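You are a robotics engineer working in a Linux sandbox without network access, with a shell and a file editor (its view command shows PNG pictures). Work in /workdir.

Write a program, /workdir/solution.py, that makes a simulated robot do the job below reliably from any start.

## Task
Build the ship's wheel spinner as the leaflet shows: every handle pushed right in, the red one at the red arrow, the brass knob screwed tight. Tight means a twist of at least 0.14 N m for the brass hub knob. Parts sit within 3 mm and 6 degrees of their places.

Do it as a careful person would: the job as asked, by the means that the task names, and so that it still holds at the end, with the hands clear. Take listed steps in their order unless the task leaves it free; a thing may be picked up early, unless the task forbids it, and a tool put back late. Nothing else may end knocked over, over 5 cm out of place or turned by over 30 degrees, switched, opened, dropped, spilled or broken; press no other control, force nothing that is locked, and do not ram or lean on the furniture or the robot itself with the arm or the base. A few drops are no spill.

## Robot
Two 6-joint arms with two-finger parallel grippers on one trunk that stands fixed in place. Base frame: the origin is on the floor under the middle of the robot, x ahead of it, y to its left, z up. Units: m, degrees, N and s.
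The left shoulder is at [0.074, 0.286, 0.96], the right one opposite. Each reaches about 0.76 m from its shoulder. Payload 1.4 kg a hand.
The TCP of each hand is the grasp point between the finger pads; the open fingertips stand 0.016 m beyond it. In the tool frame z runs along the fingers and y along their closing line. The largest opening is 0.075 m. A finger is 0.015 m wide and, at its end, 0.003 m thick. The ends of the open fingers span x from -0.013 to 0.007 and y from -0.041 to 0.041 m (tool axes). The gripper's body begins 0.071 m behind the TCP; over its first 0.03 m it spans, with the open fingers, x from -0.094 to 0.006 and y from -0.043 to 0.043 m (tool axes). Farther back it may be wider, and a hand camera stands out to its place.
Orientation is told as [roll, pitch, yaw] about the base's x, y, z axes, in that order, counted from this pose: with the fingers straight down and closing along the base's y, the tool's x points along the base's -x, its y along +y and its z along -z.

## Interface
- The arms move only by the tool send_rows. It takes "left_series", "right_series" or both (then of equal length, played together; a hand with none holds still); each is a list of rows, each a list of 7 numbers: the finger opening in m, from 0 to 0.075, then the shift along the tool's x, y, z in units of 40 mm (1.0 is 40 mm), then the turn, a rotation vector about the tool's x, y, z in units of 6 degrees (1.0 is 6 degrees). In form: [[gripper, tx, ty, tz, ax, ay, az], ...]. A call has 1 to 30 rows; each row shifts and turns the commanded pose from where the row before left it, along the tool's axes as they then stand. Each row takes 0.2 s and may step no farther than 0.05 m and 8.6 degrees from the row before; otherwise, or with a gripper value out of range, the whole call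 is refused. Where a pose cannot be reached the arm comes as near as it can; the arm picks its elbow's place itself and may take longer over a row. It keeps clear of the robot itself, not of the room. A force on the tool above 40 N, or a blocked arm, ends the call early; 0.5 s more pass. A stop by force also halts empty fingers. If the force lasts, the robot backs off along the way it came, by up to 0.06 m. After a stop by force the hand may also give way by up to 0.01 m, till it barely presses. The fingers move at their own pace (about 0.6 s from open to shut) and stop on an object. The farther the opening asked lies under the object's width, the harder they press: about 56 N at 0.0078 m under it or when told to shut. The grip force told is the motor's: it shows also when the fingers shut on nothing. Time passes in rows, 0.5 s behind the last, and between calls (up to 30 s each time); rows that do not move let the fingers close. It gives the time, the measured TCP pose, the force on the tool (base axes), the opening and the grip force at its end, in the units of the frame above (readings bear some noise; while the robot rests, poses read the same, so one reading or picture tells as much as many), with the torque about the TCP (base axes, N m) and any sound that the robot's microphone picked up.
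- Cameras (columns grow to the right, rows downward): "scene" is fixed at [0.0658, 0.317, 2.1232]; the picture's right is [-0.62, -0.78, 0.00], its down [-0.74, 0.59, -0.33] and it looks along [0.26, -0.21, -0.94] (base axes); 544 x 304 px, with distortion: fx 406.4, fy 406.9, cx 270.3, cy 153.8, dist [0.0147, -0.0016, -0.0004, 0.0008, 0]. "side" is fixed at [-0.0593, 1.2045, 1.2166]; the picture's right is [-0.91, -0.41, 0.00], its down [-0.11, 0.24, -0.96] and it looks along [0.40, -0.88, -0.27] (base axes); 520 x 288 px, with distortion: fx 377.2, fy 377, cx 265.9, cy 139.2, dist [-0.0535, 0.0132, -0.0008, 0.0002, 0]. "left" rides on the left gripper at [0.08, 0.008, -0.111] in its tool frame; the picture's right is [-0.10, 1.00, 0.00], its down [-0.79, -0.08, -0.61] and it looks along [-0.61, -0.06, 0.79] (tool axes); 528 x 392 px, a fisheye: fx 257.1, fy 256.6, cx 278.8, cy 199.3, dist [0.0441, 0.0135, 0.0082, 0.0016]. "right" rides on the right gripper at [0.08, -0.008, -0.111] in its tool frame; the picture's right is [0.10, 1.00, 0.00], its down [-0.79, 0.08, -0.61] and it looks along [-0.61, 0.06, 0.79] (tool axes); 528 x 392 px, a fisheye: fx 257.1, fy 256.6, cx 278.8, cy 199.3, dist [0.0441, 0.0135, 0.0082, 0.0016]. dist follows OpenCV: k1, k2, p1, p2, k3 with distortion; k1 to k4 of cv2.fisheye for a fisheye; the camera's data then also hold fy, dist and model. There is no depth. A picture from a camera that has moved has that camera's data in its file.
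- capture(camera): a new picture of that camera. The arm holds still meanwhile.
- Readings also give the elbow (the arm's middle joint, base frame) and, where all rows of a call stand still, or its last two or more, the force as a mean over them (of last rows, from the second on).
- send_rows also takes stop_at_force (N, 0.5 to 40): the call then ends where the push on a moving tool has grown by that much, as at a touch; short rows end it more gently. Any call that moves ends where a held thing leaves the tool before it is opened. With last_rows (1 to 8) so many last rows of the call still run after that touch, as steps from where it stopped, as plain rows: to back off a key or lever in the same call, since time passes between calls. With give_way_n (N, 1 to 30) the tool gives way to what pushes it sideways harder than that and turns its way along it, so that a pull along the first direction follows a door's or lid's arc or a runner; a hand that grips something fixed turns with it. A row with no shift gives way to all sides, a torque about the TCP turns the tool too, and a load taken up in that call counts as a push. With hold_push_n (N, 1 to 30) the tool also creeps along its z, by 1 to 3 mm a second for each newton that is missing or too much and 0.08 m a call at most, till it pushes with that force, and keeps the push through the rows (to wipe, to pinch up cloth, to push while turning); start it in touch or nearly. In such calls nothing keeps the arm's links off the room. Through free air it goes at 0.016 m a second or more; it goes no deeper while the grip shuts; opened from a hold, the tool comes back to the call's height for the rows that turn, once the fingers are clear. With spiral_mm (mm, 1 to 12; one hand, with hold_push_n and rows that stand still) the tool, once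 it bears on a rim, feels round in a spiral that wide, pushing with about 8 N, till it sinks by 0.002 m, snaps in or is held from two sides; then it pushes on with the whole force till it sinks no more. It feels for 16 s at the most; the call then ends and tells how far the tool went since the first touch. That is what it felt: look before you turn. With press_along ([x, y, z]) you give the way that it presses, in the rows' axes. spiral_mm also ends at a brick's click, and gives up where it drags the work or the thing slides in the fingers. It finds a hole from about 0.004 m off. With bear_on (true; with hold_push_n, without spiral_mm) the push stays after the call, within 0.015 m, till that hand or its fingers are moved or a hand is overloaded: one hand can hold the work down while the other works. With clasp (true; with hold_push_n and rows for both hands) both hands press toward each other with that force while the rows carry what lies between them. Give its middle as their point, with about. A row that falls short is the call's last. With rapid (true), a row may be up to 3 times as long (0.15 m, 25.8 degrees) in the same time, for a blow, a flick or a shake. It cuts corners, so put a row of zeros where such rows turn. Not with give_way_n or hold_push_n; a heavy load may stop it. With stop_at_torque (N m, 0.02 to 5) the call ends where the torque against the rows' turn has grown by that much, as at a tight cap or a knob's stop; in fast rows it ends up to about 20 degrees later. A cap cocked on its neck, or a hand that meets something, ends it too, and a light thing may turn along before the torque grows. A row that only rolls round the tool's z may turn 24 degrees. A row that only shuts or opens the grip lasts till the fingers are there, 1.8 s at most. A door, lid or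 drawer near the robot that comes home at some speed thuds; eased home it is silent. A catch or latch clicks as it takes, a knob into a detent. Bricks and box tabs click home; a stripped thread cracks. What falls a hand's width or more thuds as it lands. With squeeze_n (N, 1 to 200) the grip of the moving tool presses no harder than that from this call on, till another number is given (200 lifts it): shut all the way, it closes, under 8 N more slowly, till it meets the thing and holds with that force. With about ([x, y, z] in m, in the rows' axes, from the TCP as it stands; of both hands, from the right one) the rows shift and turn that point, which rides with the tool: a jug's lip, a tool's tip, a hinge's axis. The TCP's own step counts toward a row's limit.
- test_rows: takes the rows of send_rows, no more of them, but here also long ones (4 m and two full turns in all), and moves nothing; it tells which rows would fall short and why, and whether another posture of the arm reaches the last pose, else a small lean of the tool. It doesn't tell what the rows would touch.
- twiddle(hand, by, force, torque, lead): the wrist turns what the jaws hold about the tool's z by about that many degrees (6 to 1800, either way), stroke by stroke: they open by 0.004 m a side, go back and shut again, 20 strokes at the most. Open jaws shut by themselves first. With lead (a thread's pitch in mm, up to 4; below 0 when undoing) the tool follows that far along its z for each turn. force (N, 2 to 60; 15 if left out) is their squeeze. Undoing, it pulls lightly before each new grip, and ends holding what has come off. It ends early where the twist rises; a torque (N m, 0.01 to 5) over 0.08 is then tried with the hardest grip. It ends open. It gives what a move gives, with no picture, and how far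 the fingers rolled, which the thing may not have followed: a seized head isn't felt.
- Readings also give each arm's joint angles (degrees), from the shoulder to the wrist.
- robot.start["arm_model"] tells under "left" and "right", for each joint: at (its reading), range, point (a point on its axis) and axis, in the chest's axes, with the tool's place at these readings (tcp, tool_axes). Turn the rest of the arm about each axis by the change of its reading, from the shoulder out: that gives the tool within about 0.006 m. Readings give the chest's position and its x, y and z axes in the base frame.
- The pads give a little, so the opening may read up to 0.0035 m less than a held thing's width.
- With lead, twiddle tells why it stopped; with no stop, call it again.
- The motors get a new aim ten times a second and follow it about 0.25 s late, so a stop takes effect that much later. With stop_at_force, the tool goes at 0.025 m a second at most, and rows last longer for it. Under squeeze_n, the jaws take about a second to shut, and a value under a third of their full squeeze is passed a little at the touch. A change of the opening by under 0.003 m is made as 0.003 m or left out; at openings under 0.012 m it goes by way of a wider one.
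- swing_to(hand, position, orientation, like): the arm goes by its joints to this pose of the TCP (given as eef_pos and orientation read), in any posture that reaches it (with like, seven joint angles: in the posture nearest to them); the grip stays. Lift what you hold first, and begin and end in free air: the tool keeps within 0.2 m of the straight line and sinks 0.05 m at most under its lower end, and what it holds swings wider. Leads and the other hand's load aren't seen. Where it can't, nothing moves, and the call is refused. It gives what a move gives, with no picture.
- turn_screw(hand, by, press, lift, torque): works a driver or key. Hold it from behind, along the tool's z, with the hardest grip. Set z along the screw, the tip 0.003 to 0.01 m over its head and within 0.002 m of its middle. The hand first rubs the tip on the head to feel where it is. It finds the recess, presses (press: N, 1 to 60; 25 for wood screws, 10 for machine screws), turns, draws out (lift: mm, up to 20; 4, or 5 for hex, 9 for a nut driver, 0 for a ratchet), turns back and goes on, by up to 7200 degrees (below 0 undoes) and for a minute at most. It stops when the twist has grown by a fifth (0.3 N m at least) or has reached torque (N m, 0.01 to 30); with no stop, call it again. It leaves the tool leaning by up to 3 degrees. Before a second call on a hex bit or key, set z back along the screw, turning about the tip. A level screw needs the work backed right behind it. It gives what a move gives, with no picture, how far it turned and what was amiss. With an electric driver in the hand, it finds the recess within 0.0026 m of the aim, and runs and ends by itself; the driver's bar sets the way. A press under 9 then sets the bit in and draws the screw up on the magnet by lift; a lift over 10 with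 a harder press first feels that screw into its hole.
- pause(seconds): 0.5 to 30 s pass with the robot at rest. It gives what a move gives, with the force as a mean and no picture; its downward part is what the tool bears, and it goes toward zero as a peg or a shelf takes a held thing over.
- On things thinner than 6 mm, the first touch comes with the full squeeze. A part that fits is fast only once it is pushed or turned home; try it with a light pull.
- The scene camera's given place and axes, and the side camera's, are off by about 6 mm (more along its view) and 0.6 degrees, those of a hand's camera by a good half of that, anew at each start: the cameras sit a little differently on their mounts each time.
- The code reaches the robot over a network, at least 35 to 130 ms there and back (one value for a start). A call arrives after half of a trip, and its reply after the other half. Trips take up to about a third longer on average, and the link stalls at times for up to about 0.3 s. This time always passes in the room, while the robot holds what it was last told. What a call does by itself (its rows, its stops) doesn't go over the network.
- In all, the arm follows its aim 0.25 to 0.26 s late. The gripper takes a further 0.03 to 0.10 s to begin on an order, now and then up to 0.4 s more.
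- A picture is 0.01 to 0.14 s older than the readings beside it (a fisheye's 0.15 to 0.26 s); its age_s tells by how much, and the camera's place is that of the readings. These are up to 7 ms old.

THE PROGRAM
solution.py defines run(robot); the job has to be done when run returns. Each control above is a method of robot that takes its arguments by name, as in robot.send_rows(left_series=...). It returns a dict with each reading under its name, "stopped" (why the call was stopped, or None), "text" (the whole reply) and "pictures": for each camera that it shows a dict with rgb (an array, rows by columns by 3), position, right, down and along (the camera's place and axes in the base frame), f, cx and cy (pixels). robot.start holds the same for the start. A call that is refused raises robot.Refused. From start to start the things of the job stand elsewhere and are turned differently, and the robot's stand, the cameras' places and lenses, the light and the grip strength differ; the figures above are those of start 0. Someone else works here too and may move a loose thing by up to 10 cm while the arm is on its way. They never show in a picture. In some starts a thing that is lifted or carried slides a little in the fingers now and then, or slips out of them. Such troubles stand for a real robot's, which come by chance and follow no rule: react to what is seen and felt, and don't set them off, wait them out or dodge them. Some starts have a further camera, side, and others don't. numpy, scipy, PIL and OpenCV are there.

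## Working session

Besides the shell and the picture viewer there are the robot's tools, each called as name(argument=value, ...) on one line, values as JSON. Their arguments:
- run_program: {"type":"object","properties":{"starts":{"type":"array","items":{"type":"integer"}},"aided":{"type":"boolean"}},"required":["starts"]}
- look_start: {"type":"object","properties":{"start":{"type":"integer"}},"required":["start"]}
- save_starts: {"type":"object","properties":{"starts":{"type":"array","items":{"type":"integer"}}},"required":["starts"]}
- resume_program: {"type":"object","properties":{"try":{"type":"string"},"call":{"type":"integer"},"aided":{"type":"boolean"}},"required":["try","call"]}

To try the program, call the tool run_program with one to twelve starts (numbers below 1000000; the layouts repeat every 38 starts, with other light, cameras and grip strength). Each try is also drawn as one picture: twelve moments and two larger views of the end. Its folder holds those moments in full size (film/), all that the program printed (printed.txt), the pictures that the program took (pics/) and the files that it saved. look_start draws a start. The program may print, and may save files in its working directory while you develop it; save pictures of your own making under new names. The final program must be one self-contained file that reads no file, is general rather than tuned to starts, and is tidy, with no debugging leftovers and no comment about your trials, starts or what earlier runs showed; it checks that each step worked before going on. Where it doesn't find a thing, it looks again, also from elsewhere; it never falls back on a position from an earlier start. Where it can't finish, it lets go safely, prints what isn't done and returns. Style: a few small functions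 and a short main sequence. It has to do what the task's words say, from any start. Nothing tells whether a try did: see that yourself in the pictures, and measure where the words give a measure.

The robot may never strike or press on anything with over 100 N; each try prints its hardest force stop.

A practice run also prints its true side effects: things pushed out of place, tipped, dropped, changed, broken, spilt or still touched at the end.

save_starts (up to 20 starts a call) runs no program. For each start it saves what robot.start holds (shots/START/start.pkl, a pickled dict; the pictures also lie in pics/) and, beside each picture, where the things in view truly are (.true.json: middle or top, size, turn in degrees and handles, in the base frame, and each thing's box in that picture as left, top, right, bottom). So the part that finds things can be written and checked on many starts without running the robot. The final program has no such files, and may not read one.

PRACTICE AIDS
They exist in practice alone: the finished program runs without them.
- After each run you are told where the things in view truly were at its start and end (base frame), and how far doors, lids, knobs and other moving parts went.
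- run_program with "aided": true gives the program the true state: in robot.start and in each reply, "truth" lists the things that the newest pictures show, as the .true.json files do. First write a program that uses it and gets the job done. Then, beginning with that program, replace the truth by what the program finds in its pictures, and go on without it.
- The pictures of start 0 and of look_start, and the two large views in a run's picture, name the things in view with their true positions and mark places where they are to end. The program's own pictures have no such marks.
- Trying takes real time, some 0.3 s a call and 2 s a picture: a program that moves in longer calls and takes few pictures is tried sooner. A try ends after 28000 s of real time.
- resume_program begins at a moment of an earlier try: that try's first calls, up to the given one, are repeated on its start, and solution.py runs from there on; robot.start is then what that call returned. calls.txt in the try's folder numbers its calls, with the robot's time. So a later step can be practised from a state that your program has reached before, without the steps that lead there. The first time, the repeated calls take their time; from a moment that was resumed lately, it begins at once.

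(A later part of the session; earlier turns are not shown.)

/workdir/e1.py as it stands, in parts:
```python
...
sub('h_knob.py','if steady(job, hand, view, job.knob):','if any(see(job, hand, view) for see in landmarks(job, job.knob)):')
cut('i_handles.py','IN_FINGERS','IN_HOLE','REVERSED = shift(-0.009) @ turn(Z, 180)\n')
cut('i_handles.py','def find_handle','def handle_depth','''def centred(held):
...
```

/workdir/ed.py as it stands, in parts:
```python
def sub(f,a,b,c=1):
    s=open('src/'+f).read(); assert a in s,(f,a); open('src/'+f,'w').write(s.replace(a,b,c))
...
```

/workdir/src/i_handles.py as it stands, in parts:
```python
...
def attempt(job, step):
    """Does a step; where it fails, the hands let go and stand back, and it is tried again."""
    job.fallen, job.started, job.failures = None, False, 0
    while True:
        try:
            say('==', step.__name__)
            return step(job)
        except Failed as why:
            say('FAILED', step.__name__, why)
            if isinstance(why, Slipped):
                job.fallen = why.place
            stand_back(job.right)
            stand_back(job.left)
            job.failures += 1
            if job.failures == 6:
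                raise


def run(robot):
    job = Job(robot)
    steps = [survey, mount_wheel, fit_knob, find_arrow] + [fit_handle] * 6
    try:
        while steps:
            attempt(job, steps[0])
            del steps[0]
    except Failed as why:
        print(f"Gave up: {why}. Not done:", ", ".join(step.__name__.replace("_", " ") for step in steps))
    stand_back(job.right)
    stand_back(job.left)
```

run_program(starts=[158,167,186,162,187,185,166,159,178,155,174,160])

```text
start 158: the program ran to its end; ended at 1288 s after 844 calls; force stops 0; side effects: none; picture: runs/036_start158/film.png
truly, at the start (base frame, m): numbered spinner base middle [0.546, 0.034, 0.797], turned -179.0 degrees; ship wheel middle [0.49, 0.29, 0.78], turned -3.0 degrees; wheel handle middle [0.417, -0.186, 0.788], turned 177.0 degrees; wheel handle middle [0.427, -0.311, 0.788], turned 177.0 degrees; wheel handle middle [0.474, -0.182, 0.788], turned 177.0 degrees; red wheel handle middle [0.485, -0.306, 0.788], turned 177.0 degrees; wheel handle middle [0.532, -0.177, 0.788], turned 177.0 degrees; wheel handle middle [0.543, -0.301, 0.788], turned 177.0 degrees; brass hub knob middle [0.587, -0.191, 0.781], turned 95.0 degrees; handle board middle [0.502, -0.243, 0.773], turned -85.0 degrees
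truly, at the end (base frame, m): numbered spinner base middle [0.553, 0.061, 0.797], turned 172.0 degrees; ship wheel middle [0.553, 0.061, 0.811], turned -82.0 degrees; wheel handle middle [0.633, 0.123, 0.81], turned -67.0 degrees; wheel handle middle [0.459, 0.099, 0.81], turned 55.0 degrees; wheel handle middle [0.646, 0.022, 0.81], turned -126.0 degrees; red wheel handle middle [0.566, -0.041, 0.81], turned 173.0 degrees; wheel handle middle [0.539, 0.162, 0.81], turned -6.0 degrees; wheel handle middle [0.474, -0.002, 0.81], turned 118.0 degrees; brass hub knob middle [0.553, 0.061, 0.836], turned 122.0 degrees; handle board middle [0.501, -0.243, 0.773], turned -85.0 degrees; wheel board middle [0.5, 0.382, 0.771], turned -89.0 degrees; striped menu card middle [0.727, -0.404, 0.799], turned -121.0 degrees

start 167: the program ran to its end; ended at 990 s after 688 calls; force stops 0; side effects: none; picture: runs/036_start167/film.png
truly, at the start (base frame, m): numbered spinner base middle [0.513, 0.004, 0.797], turned -81.0 degrees; ship wheel middle [0.433, 0.298, 0.78], turned 25.0 degrees; wheel handle middle [0.418, -0.245, 0.788], turned 172.0 degrees; wheel handle middle [0.417, -0.37, 0.788], turned 172.0 degrees; wheel handle middle [0.476, -0.245, 0.788], turned 172.0 degrees; red wheel handle middle [0.475, -0.37, 0.788], turned 172.0 degrees; wheel handle middle [0.534, -0.245, 0.788], turned 172.0 degrees; wheel handle middle [0.533, -0.37, 0.788], turned 172.0 degrees; brass hub knob middle [0.586, -0.279, 0.781], turned -90.0 degrees; handle board middle [0.498, -0.308, 0.773], turned -90.0 degrees
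truly, at the end (base frame, m): numbered spinner base middle [0.515, 0.014, 0.797], turned -85.0 degrees; ship wheel middle [0.515, 0.014, 0.811], turned -85.0 degrees; wheel handle middle [0.597, 0.073, 0.81], turned -65.0 degrees; wheel handle middle [0.423, 0.056, 0.81], turned -87.0 degrees; wheel handle middle [0.607, -0.028, 0.81], turned -126.0 degrees; red wheel handle middle [0.525, -0.087, 0.81], turned 174.0 degrees; wheel handle middle [0.505, 0.114, 0.81], turned -5.0 degrees; wheel handle middle [0.433, -0.045, 0.81], turned 103.0 degrees; brass hub knob middle [0.515, 0.014, 0.836], turned -9.0 degrees; handle board middle [0.498, -0.308, 0.773], turned -90.0 degrees; wheel board middle [0.5, 0.362, 0.771], turned -92.0 degrees; striped menu card middle [0.727, -0.404, 0.799], turned -121.0 degrees

start 186: the program ran to its end; ended at 880 s after 600 calls; force stops 0; side effects: none; picture: runs/036_start186/film.png
truly, at the start (base frame, m): numbered spinner base middle [0.519, 0.057, 0.797], turned -99.0 degrees; ship wheel middle [0.444, 0.421, 0.78], turned -63.0 degrees; wheel handle middle [0.417, -0.179, 0.788], turned 178.0 degrees; wheel handle middle [0.431, -0.304, 0.788], turned 178.0 degrees; wheel handle middle [0.475, -0.173, 0.788], turned 178.0 degrees; red wheel handle middle [0.489, -0.298, 0.788], turned 178.0 degrees; wheel handle middle [0.533, -0.167, 0.788], turned 178.0 degrees; wheel handle middle [0.546, -0.291, 0.788], turned 178.0 degrees; brass hub knob middle [0.588, -0.194, 0.781], turned -84.0 degrees; side plate middle [0.48, -0.64, 0.77], turned -90.0 degrees; handle board middle [0.504, -0.234, 0.773], turned -84.0 degrees
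truly, at the end (base frame, m): numbered spinner base middle [0.522, 0.059, 0.797], turned -100.0 degrees; ship wheel middle [0.522, 0.059, 0.811], turned -82.0 degrees; wheel handle middle [0.601, 0.122, 0.81], turned -63.0 degrees; wheel handle middle [0.428, 0.097, 0.81], turned 56.0 degrees; wheel handle middle [0.616, 0.022, 0.81], turned -122.0 degrees; red wheel handle middle [0.535, -0.041, 0.81], turned 19.0 degrees; wheel handle middle [0.507, 0.159, 0.81], turned -3.0 degrees; wheel handle middle [0.442, -0.003, 0.81], turned 116.0 degrees; brass hub knob middle [0.522, 0.059, 0.836], turned 8.0 degrees; handle board middle [0.503, -0.234, 0.773], turned -84.0 degrees; wheel board middle [0.487, 0.394, 0.771], turned -91.0 degrees; side plate middle [0.48, -0.64, 0.77], turned -90.0 degrees; striped menu card middle [0.727, -0.354, 0.799], turned -121.0 degrees

start 162: the program ran to its end; ended at 897 s after 583 calls; force stops 0; side effects: none; picture: runs/036_start162/film.png
truly, at the start (base frame, m): numbered spinner base middle [0.538, 0.197, 0.797], turned -92.0 degrees; ship wheel middle [0.494, 0.567, 0.78], turned 3.0 degrees; wheel handle middle [0.422, -0.048, 0.788], turned 170.0 degrees; wheel handle middle [0.417, -0.173, 0.788], turned 170.0 degrees; wheel handle middle [0.479, -0.05, 0.788], turned 170.0 degrees; red wheel handle middle [0.475, -0.175, 0.788], turned 170.0 degrees; wheel handle middle [0.537, -0.052, 0.788], turned 170.0 degrees; wheel handle middle [0.533, -0.177, 0.788], turned 170.0 degrees; brass hub knob middle [0.588, -0.087, 0.781], turned -92.0 degrees; side plate middle [0.48, -0.54, 0.77], turned -90.0 degrees; handle board middle [0.499, -0.114, 0.773], turned -92.0 degrees
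truly, at the end (base frame, m): numbered spinner base middle [0.545, 0.209, 0.797], turned -99.0 degrees; ship wheel middle [0.545, 0.209, 0.811], turned -71.0 degrees; wheel handle middle [0.61, 0.286, 0.81], turned -51.0 degrees; wheel handle middle [0.445, 0.227, 0.81], turned 69.0 degrees; wheel handle middle [0.644, 0.191, 0.81], turned -111.0 degrees; red wheel handle middle [0.577, 0.114, 0.81], turned 30.0 degrees; wheel handle middle [0.511, 0.304, 0.81], turned 0.0 degrees; wheel handle middle [0.479, 0.133, 0.81], turned 124.0 degrees; brass hub knob middle [0.545, 0.209, 0.836], turned 0.0 degrees; handle board middle [0.5, -0.114, 0.773], turned -92.0 degrees; wheel board middle [0.499, 0.512, 0.771], turned -93.0 degrees; side plate middle [0.48, -0.54, 0.77], turned -90.0 degrees; striped menu card middle [0.727, -0.254, 0.799], turned -121.0 degrees; wrapped lifebuoy biscuit middle [0.744, -0.387, 0.831], turned -119.0 degrees

start 187: the program ran to its end; ended at 931 s after 678 calls; force stops 0; side effects: none; picture: runs/036_start187/film.png
truly, at the start (base frame, m): numbered spinner base middle [0.518, 0.183, 0.797], turned -96.0 degrees; ship wheel middle [0.494, 0.539, 0.78], turned 60.0 degrees; wheel handle middle [0.427, -0.062, 0.788], turned 172.0 degrees; wheel handle middle [0.427, -0.187, 0.788], turned 172.0 degrees; wheel handle middle [0.485, -0.062, 0.788], turned 172.0 degrees; red wheel handle middle [0.485, -0.187, 0.788], turned 172.0 degrees; wheel handle middle [0.543, -0.062, 0.788], turned 172.0 degrees; wheel handle middle [0.543, -0.187, 0.788], turned 172.0 degrees; brass hub knob middle [0.595, -0.096, 0.781], turned -90.0 degrees; handle board middle [0.507, -0.126, 0.773], turned -90.0 degrees
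truly, at the end (base frame, m): numbered spinner base middle [0.527, 0.191, 0.797], turned -106.0 degrees; ship wheel middle [0.527, 0.191, 0.811], turned -76.0 degrees; wheel handle middle [0.6, 0.263, 0.81], turned -57.0 degrees; wheel handle middle [0.43, 0.217, 0.81], turned 64.0 degrees; wheel handle middle [0.625, 0.165, 0.81], turned -116.0 degrees; red wheel handle middle [0.553, 0.092, 0.81], turned -178.0 degrees; wheel handle middle [0.501, 0.289, 0.81], turned 4.0 degrees; wheel handle middle [0.455, 0.12, 0.81], turned 120.0 degrees; brass hub knob middle [0.527, 0.191, 0.836], turned -1.0 degrees; handle board middle [0.506, -0.126, 0.773], turned -90.0 degrees; side plate middle [0.48, -0.54, 0.77], turned -90.0 degrees; wheel board middle [0.494, 0.539, 0.771], turned -90.0 degrees; striped menu card middle [0.727, -0.254, 0.799], turned -121.0 degrees; wrapped lifebuoy biscuit middle [0.744, -0.387, 0.831], turned -119.0 degrees

start 185: the program ran to its end; ended at 943 s after 641 calls; force stops 0; side effects: none; picture: runs/036_start185/film.png
truly, at the start (base frame, m): numbered spinner base middle [0.507, 0.186, 0.797], turned 79.0 degrees; ship wheel middle [0.465, 0.521, 0.78], turned -90.0 degrees; wheel handle middle [0.426, -0.059, 0.788], turned 174.0 degrees; wheel handle middle [0.431, -0.184, 0.788], turned 174.0 degrees; wheel handle middle [0.484, -0.056, 0.788], turned 174.0 degrees; red wheel handle middle [0.489, -0.181, 0.788], turned 174.0 degrees; wheel handle middle [0.542, -0.054, 0.788], turned 174.0 degrees; wheel handle middle [0.547, -0.179, 0.788], turned 174.0 degrees; brass hub knob middle [0.595, -0.085, 0.781], turned -88.0 degrees; handle board middle [0.508, -0.119, 0.773], turned -88.0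 degrees
truly, at the end (base frame, m): numbered spinner base middle [0.514, 0.194, 0.797], turned 78.0 degrees; ship wheel middle [0.514, 0.195, 0.811], turned -73.0 degrees; wheel handle middle [0.583, 0.268, 0.81], turned -55.0 degrees; wheel handle middle [0.416, 0.218, 0.81], turned 64.0 degrees; wheel handle middle [0.612, 0.172, 0.81], turned -115.0 degrees; red wheel handle middle [0.543, 0.097, 0.81], turned -177.0 degrees; wheel handle middle [0.484, 0.291, 0.81], turned 6.0 degrees; wheel handle middle [0.445, 0.121, 0.81], turned 127.0 degrees; brass hub knob middle [0.514, 0.194, 0.836], turned 7.0 degrees; handle board middle [0.508, -0.119, 0.773], turned -88.0 degrees; wheel board middle [0.5, 0.516, 0.771], turned -85.0 degrees; side plate middle [0.48, -0.54, 0.77], turned -90.0 degrees; striped menu card middle [0.727, -0.254, 0.799], turned -121.0 degrees

start 166: the program ran to its end; ended at 992 s after 674 calls; force stops 0; side effects: none; picture: runs/036_start166/film.png
truly, at the start (base frame, m): numbered spinner base middle [0.488, 0.138, 0.797], turned 153.0 degrees; ship wheel middle [0.47, 0.423, 0.78], turned 70.0 degrees; wheel handle middle [0.438, -0.121, 0.788], turned 172.0 degrees; wheel handle middle [0.438, -0.246, 0.788], turned 172.0 degrees; wheel handle middle [0.496, -0.122, 0.788], turned 172.0 degrees; red wheel handle middle [0.496, -0.247, 0.788], turned 172.0 degrees; wheel handle middle [0.554, -0.122, 0.788], turned 172.0 degrees; wheel handle middle [0.554, -0.247, 0.788], turned 172.0 degrees; brass hub knob middle [0.606, -0.155, 0.781], turned -90.0 degrees; side plate middle [0.48, -0.59, 0.77], turned -90.0 degrees; handle board middle [0.518, -0.185, 0.773], turned -90.0 degrees
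truly, at the end (base frame, m): numbered spinner base middle [0.496, 0.149, 0.797], turned 149.0 degrees; ship wheel middle [0.496, 0.149, 0.811], turned -74.0 degrees; wheel handle middle [0.566, 0.222, 0.81], turned -54.0 degrees; wheel handle middle [0.398, 0.173, 0.81], turned 58.0 degrees; wheel handle middle [0.594, 0.125, 0.81], turned -116.0 degrees; red wheel handle middle [0.524, 0.051, 0.81], turned 28.0 degrees; wheel handle middle [0.468, 0.246, 0.81], turned -150.0 degrees; wheel handle middle [0.426, 0.076, 0.81], turned 124.0 degrees; brass hub knob middle [0.496, 0.149, 0.836], turned 2.0 degrees; handle board middle [0.518, -0.185, 0.773], turned -90.0 degrees; wheel board middle [0.512, 0.465, 0.771], turned -90.0 degrees; side plate middle [0.48, -0.59, 0.77], turned -90.0 degrees; striped menu card middle [0.727, -0.304, 0.799], turned -121.0 degrees

start 159: the program ran to its end; ended at 1048 s after 710 calls; force stops 0; side effects: none; picture: runs/036_start159/film.png
truly, at the start (base frame, m): numbered spinner base middle [0.491, 0.169, 0.797], turned -87.0 degrees; ship wheel middle [0.443, 0.462, 0.78], turned 170.0 degrees; wheel handle middle [0.437, -0.123, 0.788], turned 172.0 degrees; wheel handle middle [0.436, -0.248, 0.788], turned 172.0 degrees; wheel handle middle [0.495, -0.123, 0.788], turned 172.0 degrees; red wheel handle middle [0.494, -0.248, 0.788], turned 172.0 degrees; wheel handle middle [0.553, -0.123, 0.788], turned 172.0 degrees; wheel handle middle [0.552, -0.248, 0.788], turned 172.0 degrees; brass hub knob middle [0.605, -0.157, 0.781], turned -90.0 degrees; side plate middle [0.48, -0.59, 0.77], turned -90.0 degrees; handle board middle [0.517, -0.187, 0.773], turned -90.0 degrees
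truly, at the end (base frame, m): numbered spinner base middle [0.49, 0.174, 0.797], turned -97.0 degrees; ship wheel middle [0.49, 0.173, 0.811], turned -69.0 degrees; wheel handle middle [0.553, 0.252, 0.81], turned 153.0 degrees; wheel handle middle [0.39, 0.188, 0.81], turned 71.0 degrees; wheel handle middle [0.59, 0.159, 0.81], turned -109.0 degrees; red wheel handle middle [0.527, 0.079, 0.81], turned -170.0 degrees; wheel handle middle [0.452, 0.267, 0.81], turned 11.0 degrees; wheel handle middle [0.427, 0.094, 0.81], turned 129.0 degrees; brass hub knob middle [0.49, 0.174, 0.836], turned 1.0 degrees; handle board middle [0.515, -0.186, 0.773], turned -90.0 degrees; wheel board middle [0.496, 0.485, 0.771], turned -88.0 degrees; side plate middle [0.48, -0.59, 0.77], turned -90.0 degrees; striped menu card middle [0.727, -0.304, 0.799], turned -121.0 degrees

start 178: the program ran to its end; ended at 923 s after 629 calls; force stops 0; side effects: none; picture: runs/036_start178/film.png
truly, at the start (base frame, m): numbered spinner base middle [0.396, 0.038, 0.797], turned -91.0 degrees; ship wheel middle [0.36, 0.334, 0.78], turned -22.0 degrees; wheel handle middle [0.329, -0.224, 0.788], turned 167.0 degrees; wheel handle middle [0.318, -0.348, 0.788], turned 167.0 degrees; wheel handle middle [0.387, -0.229, 0.788], turned 167.0 degrees; red wheel handle middle [0.375, -0.353, 0.788], turned 167.0 degrees; wheel handle middle [0.445, -0.234, 0.788], turned 167.0 degrees; wheel handle middle [0.433, -0.359, 0.788], turned 167.0 degrees; brass hub knob middle [0.484, -0.264, 0.781], turned -78.0 degrees; handle board middle [0.403, -0.294, 0.773], turned -95.0 degrees; striped menu card middle [0.627, -0.404, 0.799], turned -121.0 degrees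; spinner leaflet middle [0.67, 0.03, 0.893], turned -90.0 degrees; wrapped lifebuoy biscuit middle [0.644, -0.537, 0.831], turned -119.0 degrees; wrapped whale biscuit middle [0.704, -0.435, 0.831], turned -119.0 degrees; wrapped lifebuoy biscuit middle [0.645, -0.536, 0.813], turned -122.0 degrees; wheel board middle [0.398, 0.339, 0.771], turned -90.0 degrees
truly, at the end (base frame, m): numbered spinner base middle [0.407, 0.045, 0.797], turned -97.0 degrees; ship wheel middle [0.407, 0.045, 0.811], turned -73.0 degrees; wheel handle middle [0.476, 0.119, 0.81], turned 148.0 degrees; wheel handle middle [0.378, 0.141, 0.81], turned -152.0 degrees; wheel handle middle [0.506, 0.022, 0.81], turned -115.0 degrees; red wheel handle middle [0.438, -0.052, 0.81], turned 30.0 degrees; wheel handle middle [0.309, 0.068, 0.81], turned -93.0 degrees; wheel handle middle [0.339, -0.03, 0.81], turned 114.0 degrees; brass hub knob middle [0.407, 0.045, 0.836], turned 21.0 degrees; wheel board middle [0.398, 0.339, 0.771], turned -90.0 degrees; handle board middle [0.403, -0.294, 0.773], turned -95.0 degrees; striped menu card middle [0.627, -0.404, 0.799], turned -121.0 degrees; striped menu card middle [0.644, 0.406, 0.802], turned -55.0 degrees; wrapped whale biscuit middle [0.669, 0.501, 0.831], turned -53.0 degrees; wrapped lifebuoy biscuit middle [0.644, -0.537, 0.831], turned -119.0 degrees; wrapped lifebuoy biscuit middle [0.666, 0.5, 0.813], turned -55.0 degrees

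start 155: the program ran to its end; ended at 916 s after 643 calls; force stops 0; side effects: none; picture: runs/036_start155/film.png
truly, at the start (base frame, m): numbered spinner base middle [0.371, 0.093, 0.797], turned 130.0 degrees; ship wheel middle [0.37, 0.449, 0.78], turned 156.0 degrees; wheel handle middle [0.332, -0.152, 0.788], turned 172.0 degrees; wheel handle middle [0.332, -0.277, 0.788], turned 172.0 degrees; wheel handle middle [0.39, -0.152, 0.788], turned 172.0 degrees; red wheel handle middle [0.39, -0.277, 0.788], turned 172.0 degrees; wheel handle middle [0.448, -0.152, 0.788], turned 172.0 degrees; wheel handle middle [0.448, -0.277, 0.788], turned 172.0 degrees; brass hub knob middle [0.515, -0.19, 0.781], turned 177.0 degrees; handle board middle [0.412, -0.215, 0.773], turned -90.0 degrees; striped menu card middle [0.627, -0.354, 0.799], turned -121.0 degrees; spinner leaflet middle [0.67, 0.08, 0.893], turned -90.0 degrees; wrapped whale biscuit middle [0.704, -0.385, 0.831], turned -119.0 degrees; wheel board middle [0.412, 0.415, 0.771], turned -90.0 degrees; wrapped lifebuoy biscuit middle [0.644, -0.487, 0.831], turned -119.0 degrees; wrapped whale biscuit middle [0.704, -0.385, 0.813], turned -119.0 degrees
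truly, at the end (base frame, m): numbered spinner base middle [0.373, 0.113, 0.797], turned 126.0 degrees; ship wheel middle [0.373, 0.113, 0.811], turned -67.0 degrees; wheel handle middle [0.434, 0.194, 0.81], turned -47.0 degrees; wheel handle middle [0.273, 0.125, 0.81], turned 73.0 degrees; wheel handle middle [0.474, 0.1, 0.81], turned -108.0 degrees; red wheel handle middle [0.413, 0.02, 0.81], turned -168.0 degrees; wheel handle middle [0.334, 0.206, 0.81], turned 12.0 degrees; wheel handle middle [0.313, 0.032, 0.81], turned 133.0 degrees; brass hub knob middle [0.373, 0.113, 0.836], turned -51.0 degrees; handle board middle [0.412, -0.215, 0.773], turned -90.0 degrees; wheel board middle [0.412, 0.414, 0.771], turned -90.0 degrees; striped menu card middle [0.627, -0.354, 0.799], turned -121.0 degrees; side plate middle [0.38, -0.64, 0.77], turned -90.0 degrees; wrapped lifebuoy biscuit middle [0.644, -0.487, 0.831], turned -119.0 degrees; striped menu card middle [0.644, 0.456, 0.802], turned -55.0 degrees; wrapped lifebuoy biscuit middle [0.645, -0.486, 0.813], turned -122.0 degrees

start 174: the program ran to its end; ended at 961 s after 663 calls; force stops 0; side effects: none; picture: runs/036_start174/film.png
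truly, at the start (base frame, m): numbered spinner base middle [0.405, 0.017, 0.797], turned 172.0 degrees; ship wheel middle [0.392, 0.268, 0.78], turned 180.0 degrees; wheel handle middle [0.329, -0.224, 0.788], turned 173.0 degrees; wheel handle middle [0.331, -0.349, 0.788], turned 173.0 degrees; wheel handle middle [0.387, -0.223, 0.788], turned 173.0 degrees; red wheel handle middle [0.389, -0.348, 0.788], turned 173.0 degrees; wheel handle middle [0.445, -0.222, 0.788], turned 173.0 degrees; wheel handle middle [0.447, -0.347, 0.788], turned 173.0 degrees; brass hub knob middle [0.497, -0.254, 0.781], turned -89.0 degrees; handle board middle [0.41, -0.286, 0.773], turned -89.0 degrees; striped menu card middle [0.627, -0.404, 0.799], turned -121.0 degrees; spinner leaflet middle [0.67, 0.03, 0.893], turned -90.0 degrees; wheel board middle [0.402, 0.364, 0.771], turned -92.0 degrees
truly, at the end (base frame, m): numbered spinner base middle [0.415, 0.036, 0.797], turned 162.0 degrees; ship wheel middle [0.415, 0.036, 0.811], turned -76.0 degrees; wheel handle middle [0.488, 0.106, 0.81], turned 146.0 degrees; wheel handle middle [0.318, 0.064, 0.81], turned -95.0 degrees; wheel handle middle [0.512, 0.008, 0.81], turned -117.0 degrees; red wheel handle middle [0.44, -0.063, 0.81], turned -177.0 degrees; wheel handle middle [0.39, 0.134, 0.81], turned 3.0 degrees; wheel handle middle [0.342, -0.034, 0.81], turned -21.0 degrees; brass hub knob middle [0.415, 0.036, 0.836], turned 2.0 degrees; handle board middle [0.41, -0.286, 0.773], turned -89.0 degrees; wheel board middle [0.402, 0.364, 0.771], turned -92.0 degrees; striped menu card middle [0.627, -0.404, 0.799], turned -121.0 degrees; striped menu card middle [0.644, 0.406, 0.802], turned -55.0 degrees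; wrapped whale biscuit middle [0.669, 0.501, 0.831], turned -53.0 degrees; wrapped lifebuoy biscuit middle [0.644, -0.537, 0.831], turned -119.0 degrees; wrapped lifebuoy biscuit middle [0.666, 0.5, 0.813], turned -55.0 degrees

start 160: the program ran to its end; ended at 901 s after 627 calls; force stops 0; side effects: none; picture: runs/036_start160/film.png
truly, at the start (base frame, m): numbered spinner base middle [0.415, 0.215, 0.797], turned 93.0 degrees; ship wheel middle [0.453, 0.556, 0.78], turned 61.0 degrees; wheel handle middle [0.357, -0.031, 0.788], turned 173.0 degrees; wheel handle middle [0.359, -0.156, 0.788], turned 173.0 degrees; wheel handle middle [0.415, -0.03, 0.788], turned 173.0 degrees; red wheel handle middle [0.417, -0.155, 0.788], turned 173.0 degrees; wheel handle middle [0.473, -0.029, 0.788], turned 173.0 degrees; wheel handle middle [0.475, -0.154, 0.788], turned 173.0 degrees; brass hub knob middle [0.525, -0.061, 0.781], turned -89.0 degrees; handle board middle [0.438, -0.093, 0.773], turned -89.0 degrees; striped menu card middle [0.677, -0.204, 0.799], turned -121.0 degrees
truly, at the end (base frame, m): numbered spinner base middle [0.418, 0.232, 0.797], turned 82.0 degrees; ship wheel middle [0.418, 0.232, 0.811], turned -66.0 degrees; wheel handle middle [0.477, 0.315, 0.81], turned -48.0 degrees; wheel handle middle [0.318, 0.242, 0.81], turned 73.0 degrees; wheel handle middle [0.519, 0.222, 0.81], turned -110.0 degrees; red wheel handle middle [0.46, 0.139, 0.81], turned -170.0 degrees; wheel handle middle [0.376, 0.325, 0.81], turned 13.0 degrees; wheel handle middle [0.36, 0.15, 0.81], turned 124.0 degrees; brass hub knob middle [0.418, 0.232, 0.836], turned -177.0 degrees; side plate middle [0.43, -0.49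, 0.77], turned -90.0 degrees; handle board middle [0.437, -0.093, 0.773], turned -89.0 degrees; wheel board middle [0.453, 0.556, 0.771], turned -89.0 degrees; wrapped lifebuoy biscuit middle [0.694, -0.337, 0.831], turned -119.0 degrees; striped menu card middle [0.677, -0.204, 0.799], turned -121.0 degrees; wrapped lifebuoy biscuit middle [0.695, -0.336, 0.813], turned -122.0 degrees; wrapped sailboat biscuit middle [0.695, -0.337, 0.795], turned -123.0 degrees
```

```bash
cd /workdir; ls runs/036_start158 runs/036_start158/film; for d in runs/036_*; do echo $d "printed:[$(cat $d/printed.txt | head -3)]" left_tool=$(grep -ci 'left the tool\|slip' $d/calls.txt) ; done; head -c 1500 runs/036_start158/calls.txt
```

```text
runs/036_start158:
calls.txt
film
film.png
pics
printed.txt
solution.py

runs/036_start158/film:
00_0s.png
01_41s.png
02_89s.png
03_130s.png
04_184s.png
05_296s.png
06_423s.png
07_662s.png
08_776s.png
09_908s.png
10_1123s.png
11_1288s.png
runs/036_start155 printed:[] left_tool=0
runs/036_start158 printed:[] left_tool=0
runs/036_start159 printed:[] left_tool=0
runs/036_start160 printed:[] left_tool=0
runs/036_start162 printed:[] left_tool=0
runs/036_start166 printed:[] left_tool=0
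runs/036_start167 printed:[] left_tool=0
runs/036_start174 printed:[] left_tool=0
runs/036_start178 printed:[] left_tool=0
runs/036_start185 printed:[] left_tool=0
runs/036_start186 printed:[] left_tool=0
runs/036_start187 printed:[] left_tool=0
1 2.4 s send_rows
2 3.4 s pause
3 3.5 s capture
4 6.7 s send_rows
5 9.5 s send_rows
6 10.5 s pause
7 10.6 s capture
8 16.7 s send_rows
9 17.8 s pause
10 17.8 s capture
11 23.8 s send_rows
12 24.6 s send_rows
13 25.6 s pause
14 25.6 s capture
15 27.2 s send_rows
16 28.3 s pause
17 28.3 s capture
18 29.9 s send_rows
19 30.9 s pause
20 31.0 s capture
21 32.9 s send_rows
22 33.7 s send_rows
23 35.0 s send_rows
24 36.6 s send_rows
25 37.6 s pause
26 37.7 s capture
27 40.9 s send_rows
28 43.8 s send_rows
29 44.8 s pause
30 44.9 s capture
31 46.1 s send_rows
32 47.2 s pause
33 47.2 s capture
34 48.6 s send_rows
35 49.6 s pause
36 49.7 s capture
37 51.1 s send_rows
38 51.8 s send_rows
39 52.6 s send_rows
40 53.4 s send_rows
41 54.4 s pause
42 54.4 s capture
43 56.6 s send_rows
44 57.6 s pause
45 57.7 s capture
46 60.0 s send_rows
47 61.4 s send_rows
48 62.7 s send_rows
49 63.8 s pause
50 63.8 s capture
51 65.0 s send_rows
52 69.5 s send_rows
53 72.4 s send_rows
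54 73.5 s pause
55 73.5 s capture
56 75.5 s send_rows
57 76.4 s send_rows
58 77.5 s pause
59 77.5 s capture
60 78.8 s send_rows
61 79.9 s pause
62 79.9 s capture
63 81.5 s send_rows
64 82.9 s send_rows
65 83.9 s pause
66 84.0 s capture
67 85.3 s send_rows
68 89.2 s send_rows
69 90.3 s send_rows
70 92.9 s send_rows
71 94.2 s send_rows
72 95.6 s send_rows
73 96.9 s send_rows
74 100.7 s send_rows
75 104.2 s send_rows
76 105.2 s send_rows
77 106.2 s pause
78 106.3 s capture
79 109.6 s send_rows
80 110.6 s pause
81 110.6 s capture
```

View /workdir/runs/036_start158/film.png

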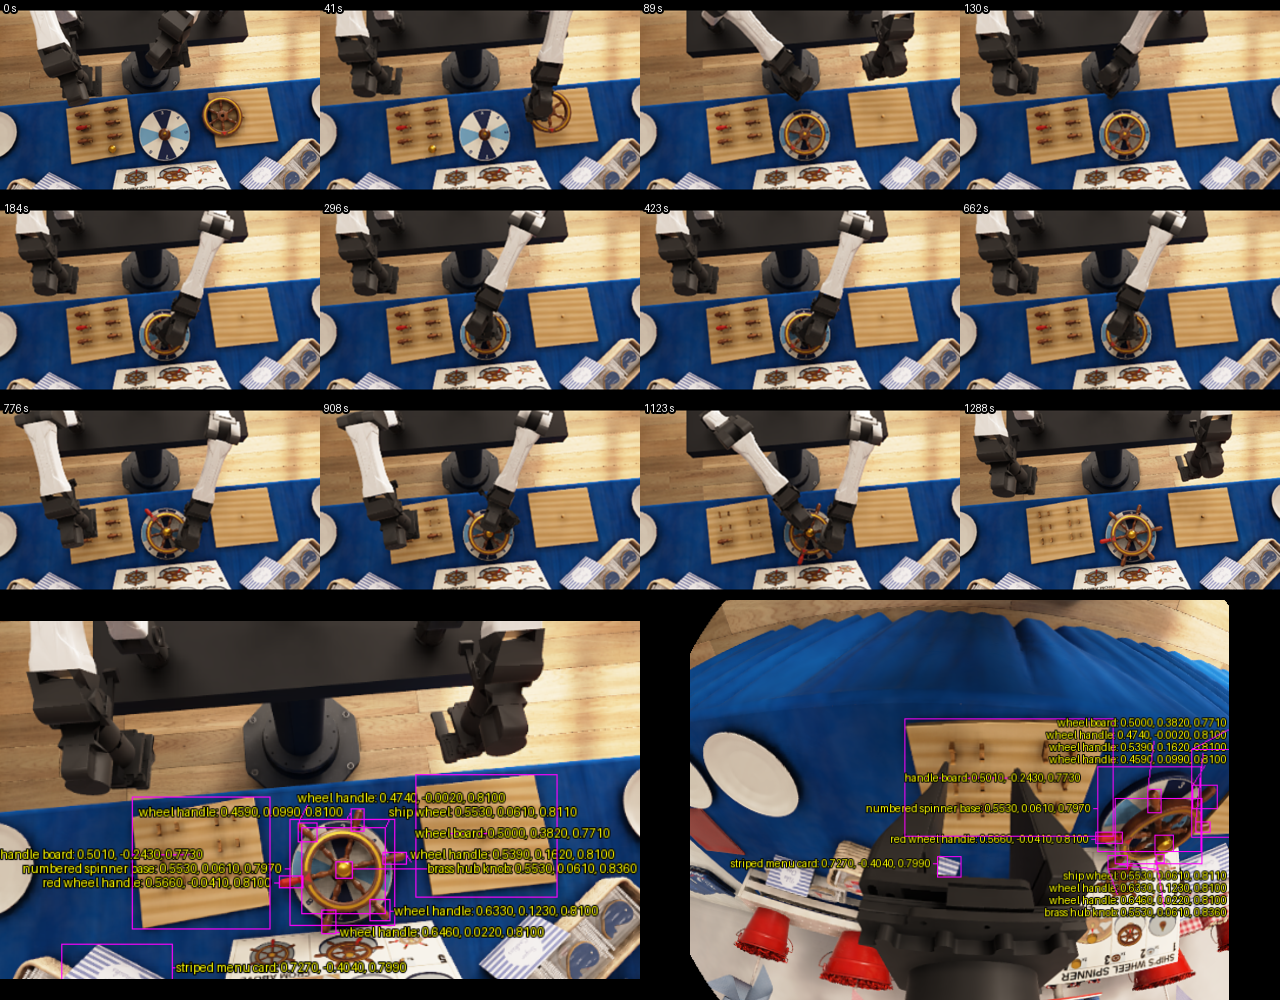

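```bash
cd /workdir && awk '$2>150 && $2<720 {printf "%s:%s:%s ", $1, int($2), substr($4,1,1)} ' runs/036_start158/calls.txt | fold -w 200; echo; ls runs/036_start158/pics | grep png | tr '\n' ' ' | cut -c1-1500
```

```text
107:153:s 108:154:p 109:154:c 110:158:s 111:159:s 112:160:p 113:160:c 114:162:s 115:165:s 116:166:s 117:167:p 118:167:c 119:168:s 120:169:p 121:169:c 122:171:s 123:172:s 124:173:s 125:173:s 126:174:s 
127:176:s 128:177:p 129:177:c 130:183:s 131:185:s 132:187:s 133:188:p 134:188:c 135:190:s 136:191:s 137:198:s 138:199:s 139:201:s 140:202:p 141:202:c 142:204:s 143:211:s 144:212:s 145:214:s 146:215:p 
147:215:c 148:217:s 149:218:s 150:226:s 151:227:s 152:230:s 153:231:p 154:231:c 155:232:s 156:233:s 157:234:s 158:240:s 159:241:s 160:243:s 161:244:p 162:245:c 163:246:s 164:248:s 165:253:s 166:254:s 
167:256:s 168:257:p 169:257:c 170:260:s 171:265:s 172:266:s 173:268:s 174:269:p 175:269:c 176:272:s 177:277:s 178:278:s 179:281:s 180:282:p 181:282:c 182:284:s 183:291:s 184:292:s 185:294:s 186:295:p 
187:296:c 188:298:s 189:304:s 190:305:s 191:308:s 192:309:p 193:309:c 194:311:s 195:316:s 196:318:s 197:320:s 198:321:p 199:321:c 200:323:s 201:324:s 202:330:s 203:331:s 204:333:s 205:334:p 206:335:c 
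207:337:s 208:343:s 209:344:s 210:346:s 211:347:p 212:347:c 213:350:s 214:356:s 215:357:s 216:359:s 217:360:p 218:360:c 219:363:s 220:369:s 221:370:s 222:373:s 223:374:p 224:374:c 225:376:s 226:383:s 
227:385:s 228:387:s 229:388:p 230:388:c 231:390:s 232:391:s 233:397:s 234:398:s 235:401:s 236:402:p 237:402:c 238:404:s 239:410:s 240:411:s 241:414:s 242:415:p 243:415:c 244:417:s 245:423:s 246:424:s 
247:427:s 248:428:p 249:428:c 250:429:s 251:431:s 252:437:s 253:438:s 254:441:s 255:442:p 256:442:c 257:443:s 258:445:s 259:451:s 260:452:s 261:455:s 262:456:p 263:456:c 264:458:s 265:465:s 266:466:s 
267:469:s 268:470:p 269:470:c 270:472:s 271:479:s 272:480:s 273:483:s 274:484:p 275:484:c 276:486:s 277:493:s 278:494:s 279:496:s 280:497:p 281:498:c 282:499:s 283:500:s 284:505:s 285:507:s 286:509:s 
287:510:p 288:510:c 289:512:s 290:518:s 291:519:s 292:522:s 293:523:p 294:523:c 295:525:s 296:531:s 297:533:s 298:535:s 299:536:p 300:536:c 301:539:s 302:544:s 303:545:s 304:548:s 305:549:p 306:549:c 
307:551:s 308:557:s 309:559:s 310:561:s 311:562:p 312:562:c 313:564:s 314:570:s 315:572:s 316:574:s 317:575:p 318:575:c 319:577:s 320:578:s 321:584:s 322:585:s 323:587:s 324:588:p 325:588:c 326:590:s 
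327:591:s 328:598:s 329:600:s 330:602:s 331:603:p 332:603:c 333:604:s 334:605:s 335:607:s 336:613:s 337:614:s 338:617:s 339:618:s 340:619:p 341:619:c 342:620:s 343:621:s 344:622:s 345:628:s 346:629:s 
347:631:s 348:632:p 349:632:c 350:634:s 351:635:s 352:641:s 353:643:s 354:645:s 355:646:p 356:646:c 357:648:s 358:649:s 359:655:s 360:656:s 361:659:s 362:660:p 363:660:c 364:662:s 365:664:s 366:666:s 
367:667:s 368:668:p 369:668:c 370:670:s 371:677:s 372:679:s 373:680:s 374:681:p 375:681:c 376:683:s 377:684:s 378:686:s 379:687:p 380:687:c 381:690:s 382:691:p 383:691:c 384:693:s 385:694:s 386:695:p 
387:695:c 388:698:s 389:699:s 390:701:s 391:702:p 392:702:c 393:704:s 394:706:s 395:707:s 396:709:s 397:710:s 398:711:p 399:711:c 400:713:s 401:715:s 402:717:s 403:718:p 404:719:c 
000_left.png 000_right.png 000_scene.png 000_side.png 003_right.png 008_left.png 012_left.png 017_left.png 020_left.png 024_left.png 031_left.png 036_left.png 040_left.png 043_left.png 050_left.png 054_left.png 060_left.png 066_right.png 071_right.png 074_right.png 079_right.png 095_left.png 098_left.png 105_left.png 111_left.png 125_left.png 128_left.png 132_left.png 136_left.png 142_left.png 145_left.png 154_left.png 160_left.png 168_left.png 175_left.png 183_left.png 192_left.png 200_left.png 207_left.png 214_left.png 221_left.png 227_left.png 234_left.png 242_left.png 248_left.png 255_left.png 261_left.png 268_left.png 276_left.png 282_left.png 289_left.png 296_left.png 304_left.png 310_left.png 317_left.png 323_left.png 331_left.png 337_left.png 344_left.png 350_left.png 357_left.png 363_left.png 370_left.png 378_left.png 387_left.png 396_left.png 403_left.png 410_left.png 417_left.png 423_left.png 428_left.png 431_right.png 435_left.png 441_left.png 448_left.png 453_left.png 457_right.png 460_right.png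 468_right.png 471_right.png 474_right.png 477_right.png 480_right.png 485_left.png 487_right.png 490_right.png 494_right.png 497_right.png 508_left.png 511_right.png 514_left.png 519_left.png 523_right.png 526_right.png 533_right.png 537_right.png 543_right.png 546_right.png 549_right.png 560_left.png 566_left.png 572_left.png 576_right.png 592_left.png 595_right.png 598_left.png 607_left.png 611_right.png 614_right.png 621_right.png 624_right.png 628_right.png 631_right.
```

```bash
cd /workdir && cat > /tmp/e.py <<'E'
from ed import *
sub('i_handles.py','''            if job.failures == 6:
                raise
''','''            if job.failures == 6:
                raise
            print(f"Trying again, because {why}.")
''')
sub('i_handles.py','f"Gave up: {why}. Not done:"','f"Giving up, because {why}. Not done:"')
E
PYTHONPATH=. python3 /tmp/e.py && ./build.sh final && tail -36 solution.py
cat > chk.py <<'E'
import sys, numpy as np
# chk.py: lines "start axle_x axle_y wheel_yaw red_x red_y x y x y ..."
for l in sys.stdin:
    v = l.split()
    if not v: continue
    s, n = v[0], np.array(v[1:], float); c, yw, H = n[:2], n[2], n[3:].reshape(-1, 2) - n[:2]
    a = np.degrees(np.arctan2(H[:, 1], H[:, 0]))
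    print(s, 'r', np.hypot(*H.T).round(1), 'red-arrow', round((a[0] - yw + 180) % 360 - 180, 1), 'holes', sorted(int(round((x - yw) / 60)) % 6 for x in a))
E
python3 chk.py <<'E'
158 553 61 -82 566 -41 633 123 459 99 646 22 539 162 474 -2
167 515 14 -85 525 -87 597 73 423 56 607 -28 505 114 433 -45
186 522 59 -82 535 -41 601 122 428 97 616 22 507 159 442 -3
162 545 209 -71 577 114 610 286 445 227 644 191 511 304 479 133
187 527 191 -76 553 92 600 263 430 217 625 165 501 289 455 120
185 514 195 -73 543 97 583 268 416 218 612 172 484 291 445 121
166 496 149 -74 524 51 566 222 398 173 594 125 468 246 426 76
159 490 173 -69 527 79 553 252 390 188 590 159 452 267 427 94
178 407 45 -73 438 -52 476 119 378 141 506 22 309 68 339 -30
155 373 113 -67 413 20 434 194 273 125 474 100 334 206 313 32
174 415 36 -76 440 -63 488 106 318 64 512 8 390 134 342 -34
160 418 232 -66 460 139 477 315 318 242 519 222 376 325 360 150
E
```

```text
1476 solution.py
    gaze(job.right, job.board @ shift(-0.03))
    let_go(job.left, RIM_OPENING)
    check_handle(job)
    job.wheel, job.handles = job.wheel @ turn(Z, 60), job.handles + 1


# ---------------------------------------------------------------- the job

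def attempt(job, step):
    """Does a step; where it fails, the hands let go and stand back, and it is tried again."""
    job.fallen, job.started, job.failures = None, False, 0
    while True:
        try:
            return step(job)
        except Failed as why:
            if isinstance(why, Slipped):
                job.fallen = why.place
            stand_back(job.right)
            stand_back(job.left)
            job.failures += 1
            if job.failures == 6:
                raise
            print(f"Trying again, because {why}.")


def run(robot):
    job = Job(robot)
    steps = [survey, mount_wheel, fit_knob, find_arrow] + [fit_handle] * 6
    try:
        while steps:
            attempt(job, steps[0])
            del steps[0]
    except Failed as why:
        print(f"Giving up, because {why}. Not done:", ", ".join(step.__name__.replace("_", " ") for step in steps))
    stand_back(job.right)
    stand_back(job.left)
158 r [102.8 101.2 101.4 100.8 102.  101. ] red-arrow -0.7 holes [0, 1, 2, 3, 4, 5]
167 r [101.5 101.  101.1 101.1 100.5 101. ] red-arrow 0.7 holes [0, 1, 2, 3, 4, 5]
186 r [100.8 101.  101.4 101.  101.1 101.2] red-arrow -0.6 holes [0, 1, 2, 3, 4, 5]
162 r [100.2 100.8 101.6 100.6 100.9 100.7] red-arrow -0.4 holes [0, 1, 2, 3, 4, 5]
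187 r [102.4 102.5 100.4 101.4 101.4 101.1] red-arrow 0.7 holes [0, 1, 2, 3, 4, 5]
185 r [102.2 100.4 100.7 100.7 100.6 101.2] red-arrow -0.5 holes [0, 1, 2, 3, 4, 5]
166 r [101.9 101.1 100.9 100.9 101.  101.1] red-arrow -0.1 holes [0, 1, 2, 3, 4, 5]
159 r [101.  101.  101.1 101.  101.4 101. ] red-arrow 0.5 holes [0, 1, 2, 3, 4, 5]
178 r [101.8 101.2 100.3 101.6 100.7 101.2] red-arrow 0.7 holes [0, 1, 2, 3, 4, 5]
155 r [101.2 101.4 100.7 101.8 100.8 100.8] red-arrow 0.3 holes [0, 1, 2, 3, 4, 5]
174 r [102.1 101.1 101.  101.  101.1 101.1] red-arrow 0.2 holes [0, 1, 2, 3, 4, 5]
160 r [102.  101.8 100.5 101.5 102.  100.4] red-arrow 0.3 holes [0, 1, 2, 3, 4, 5]
```

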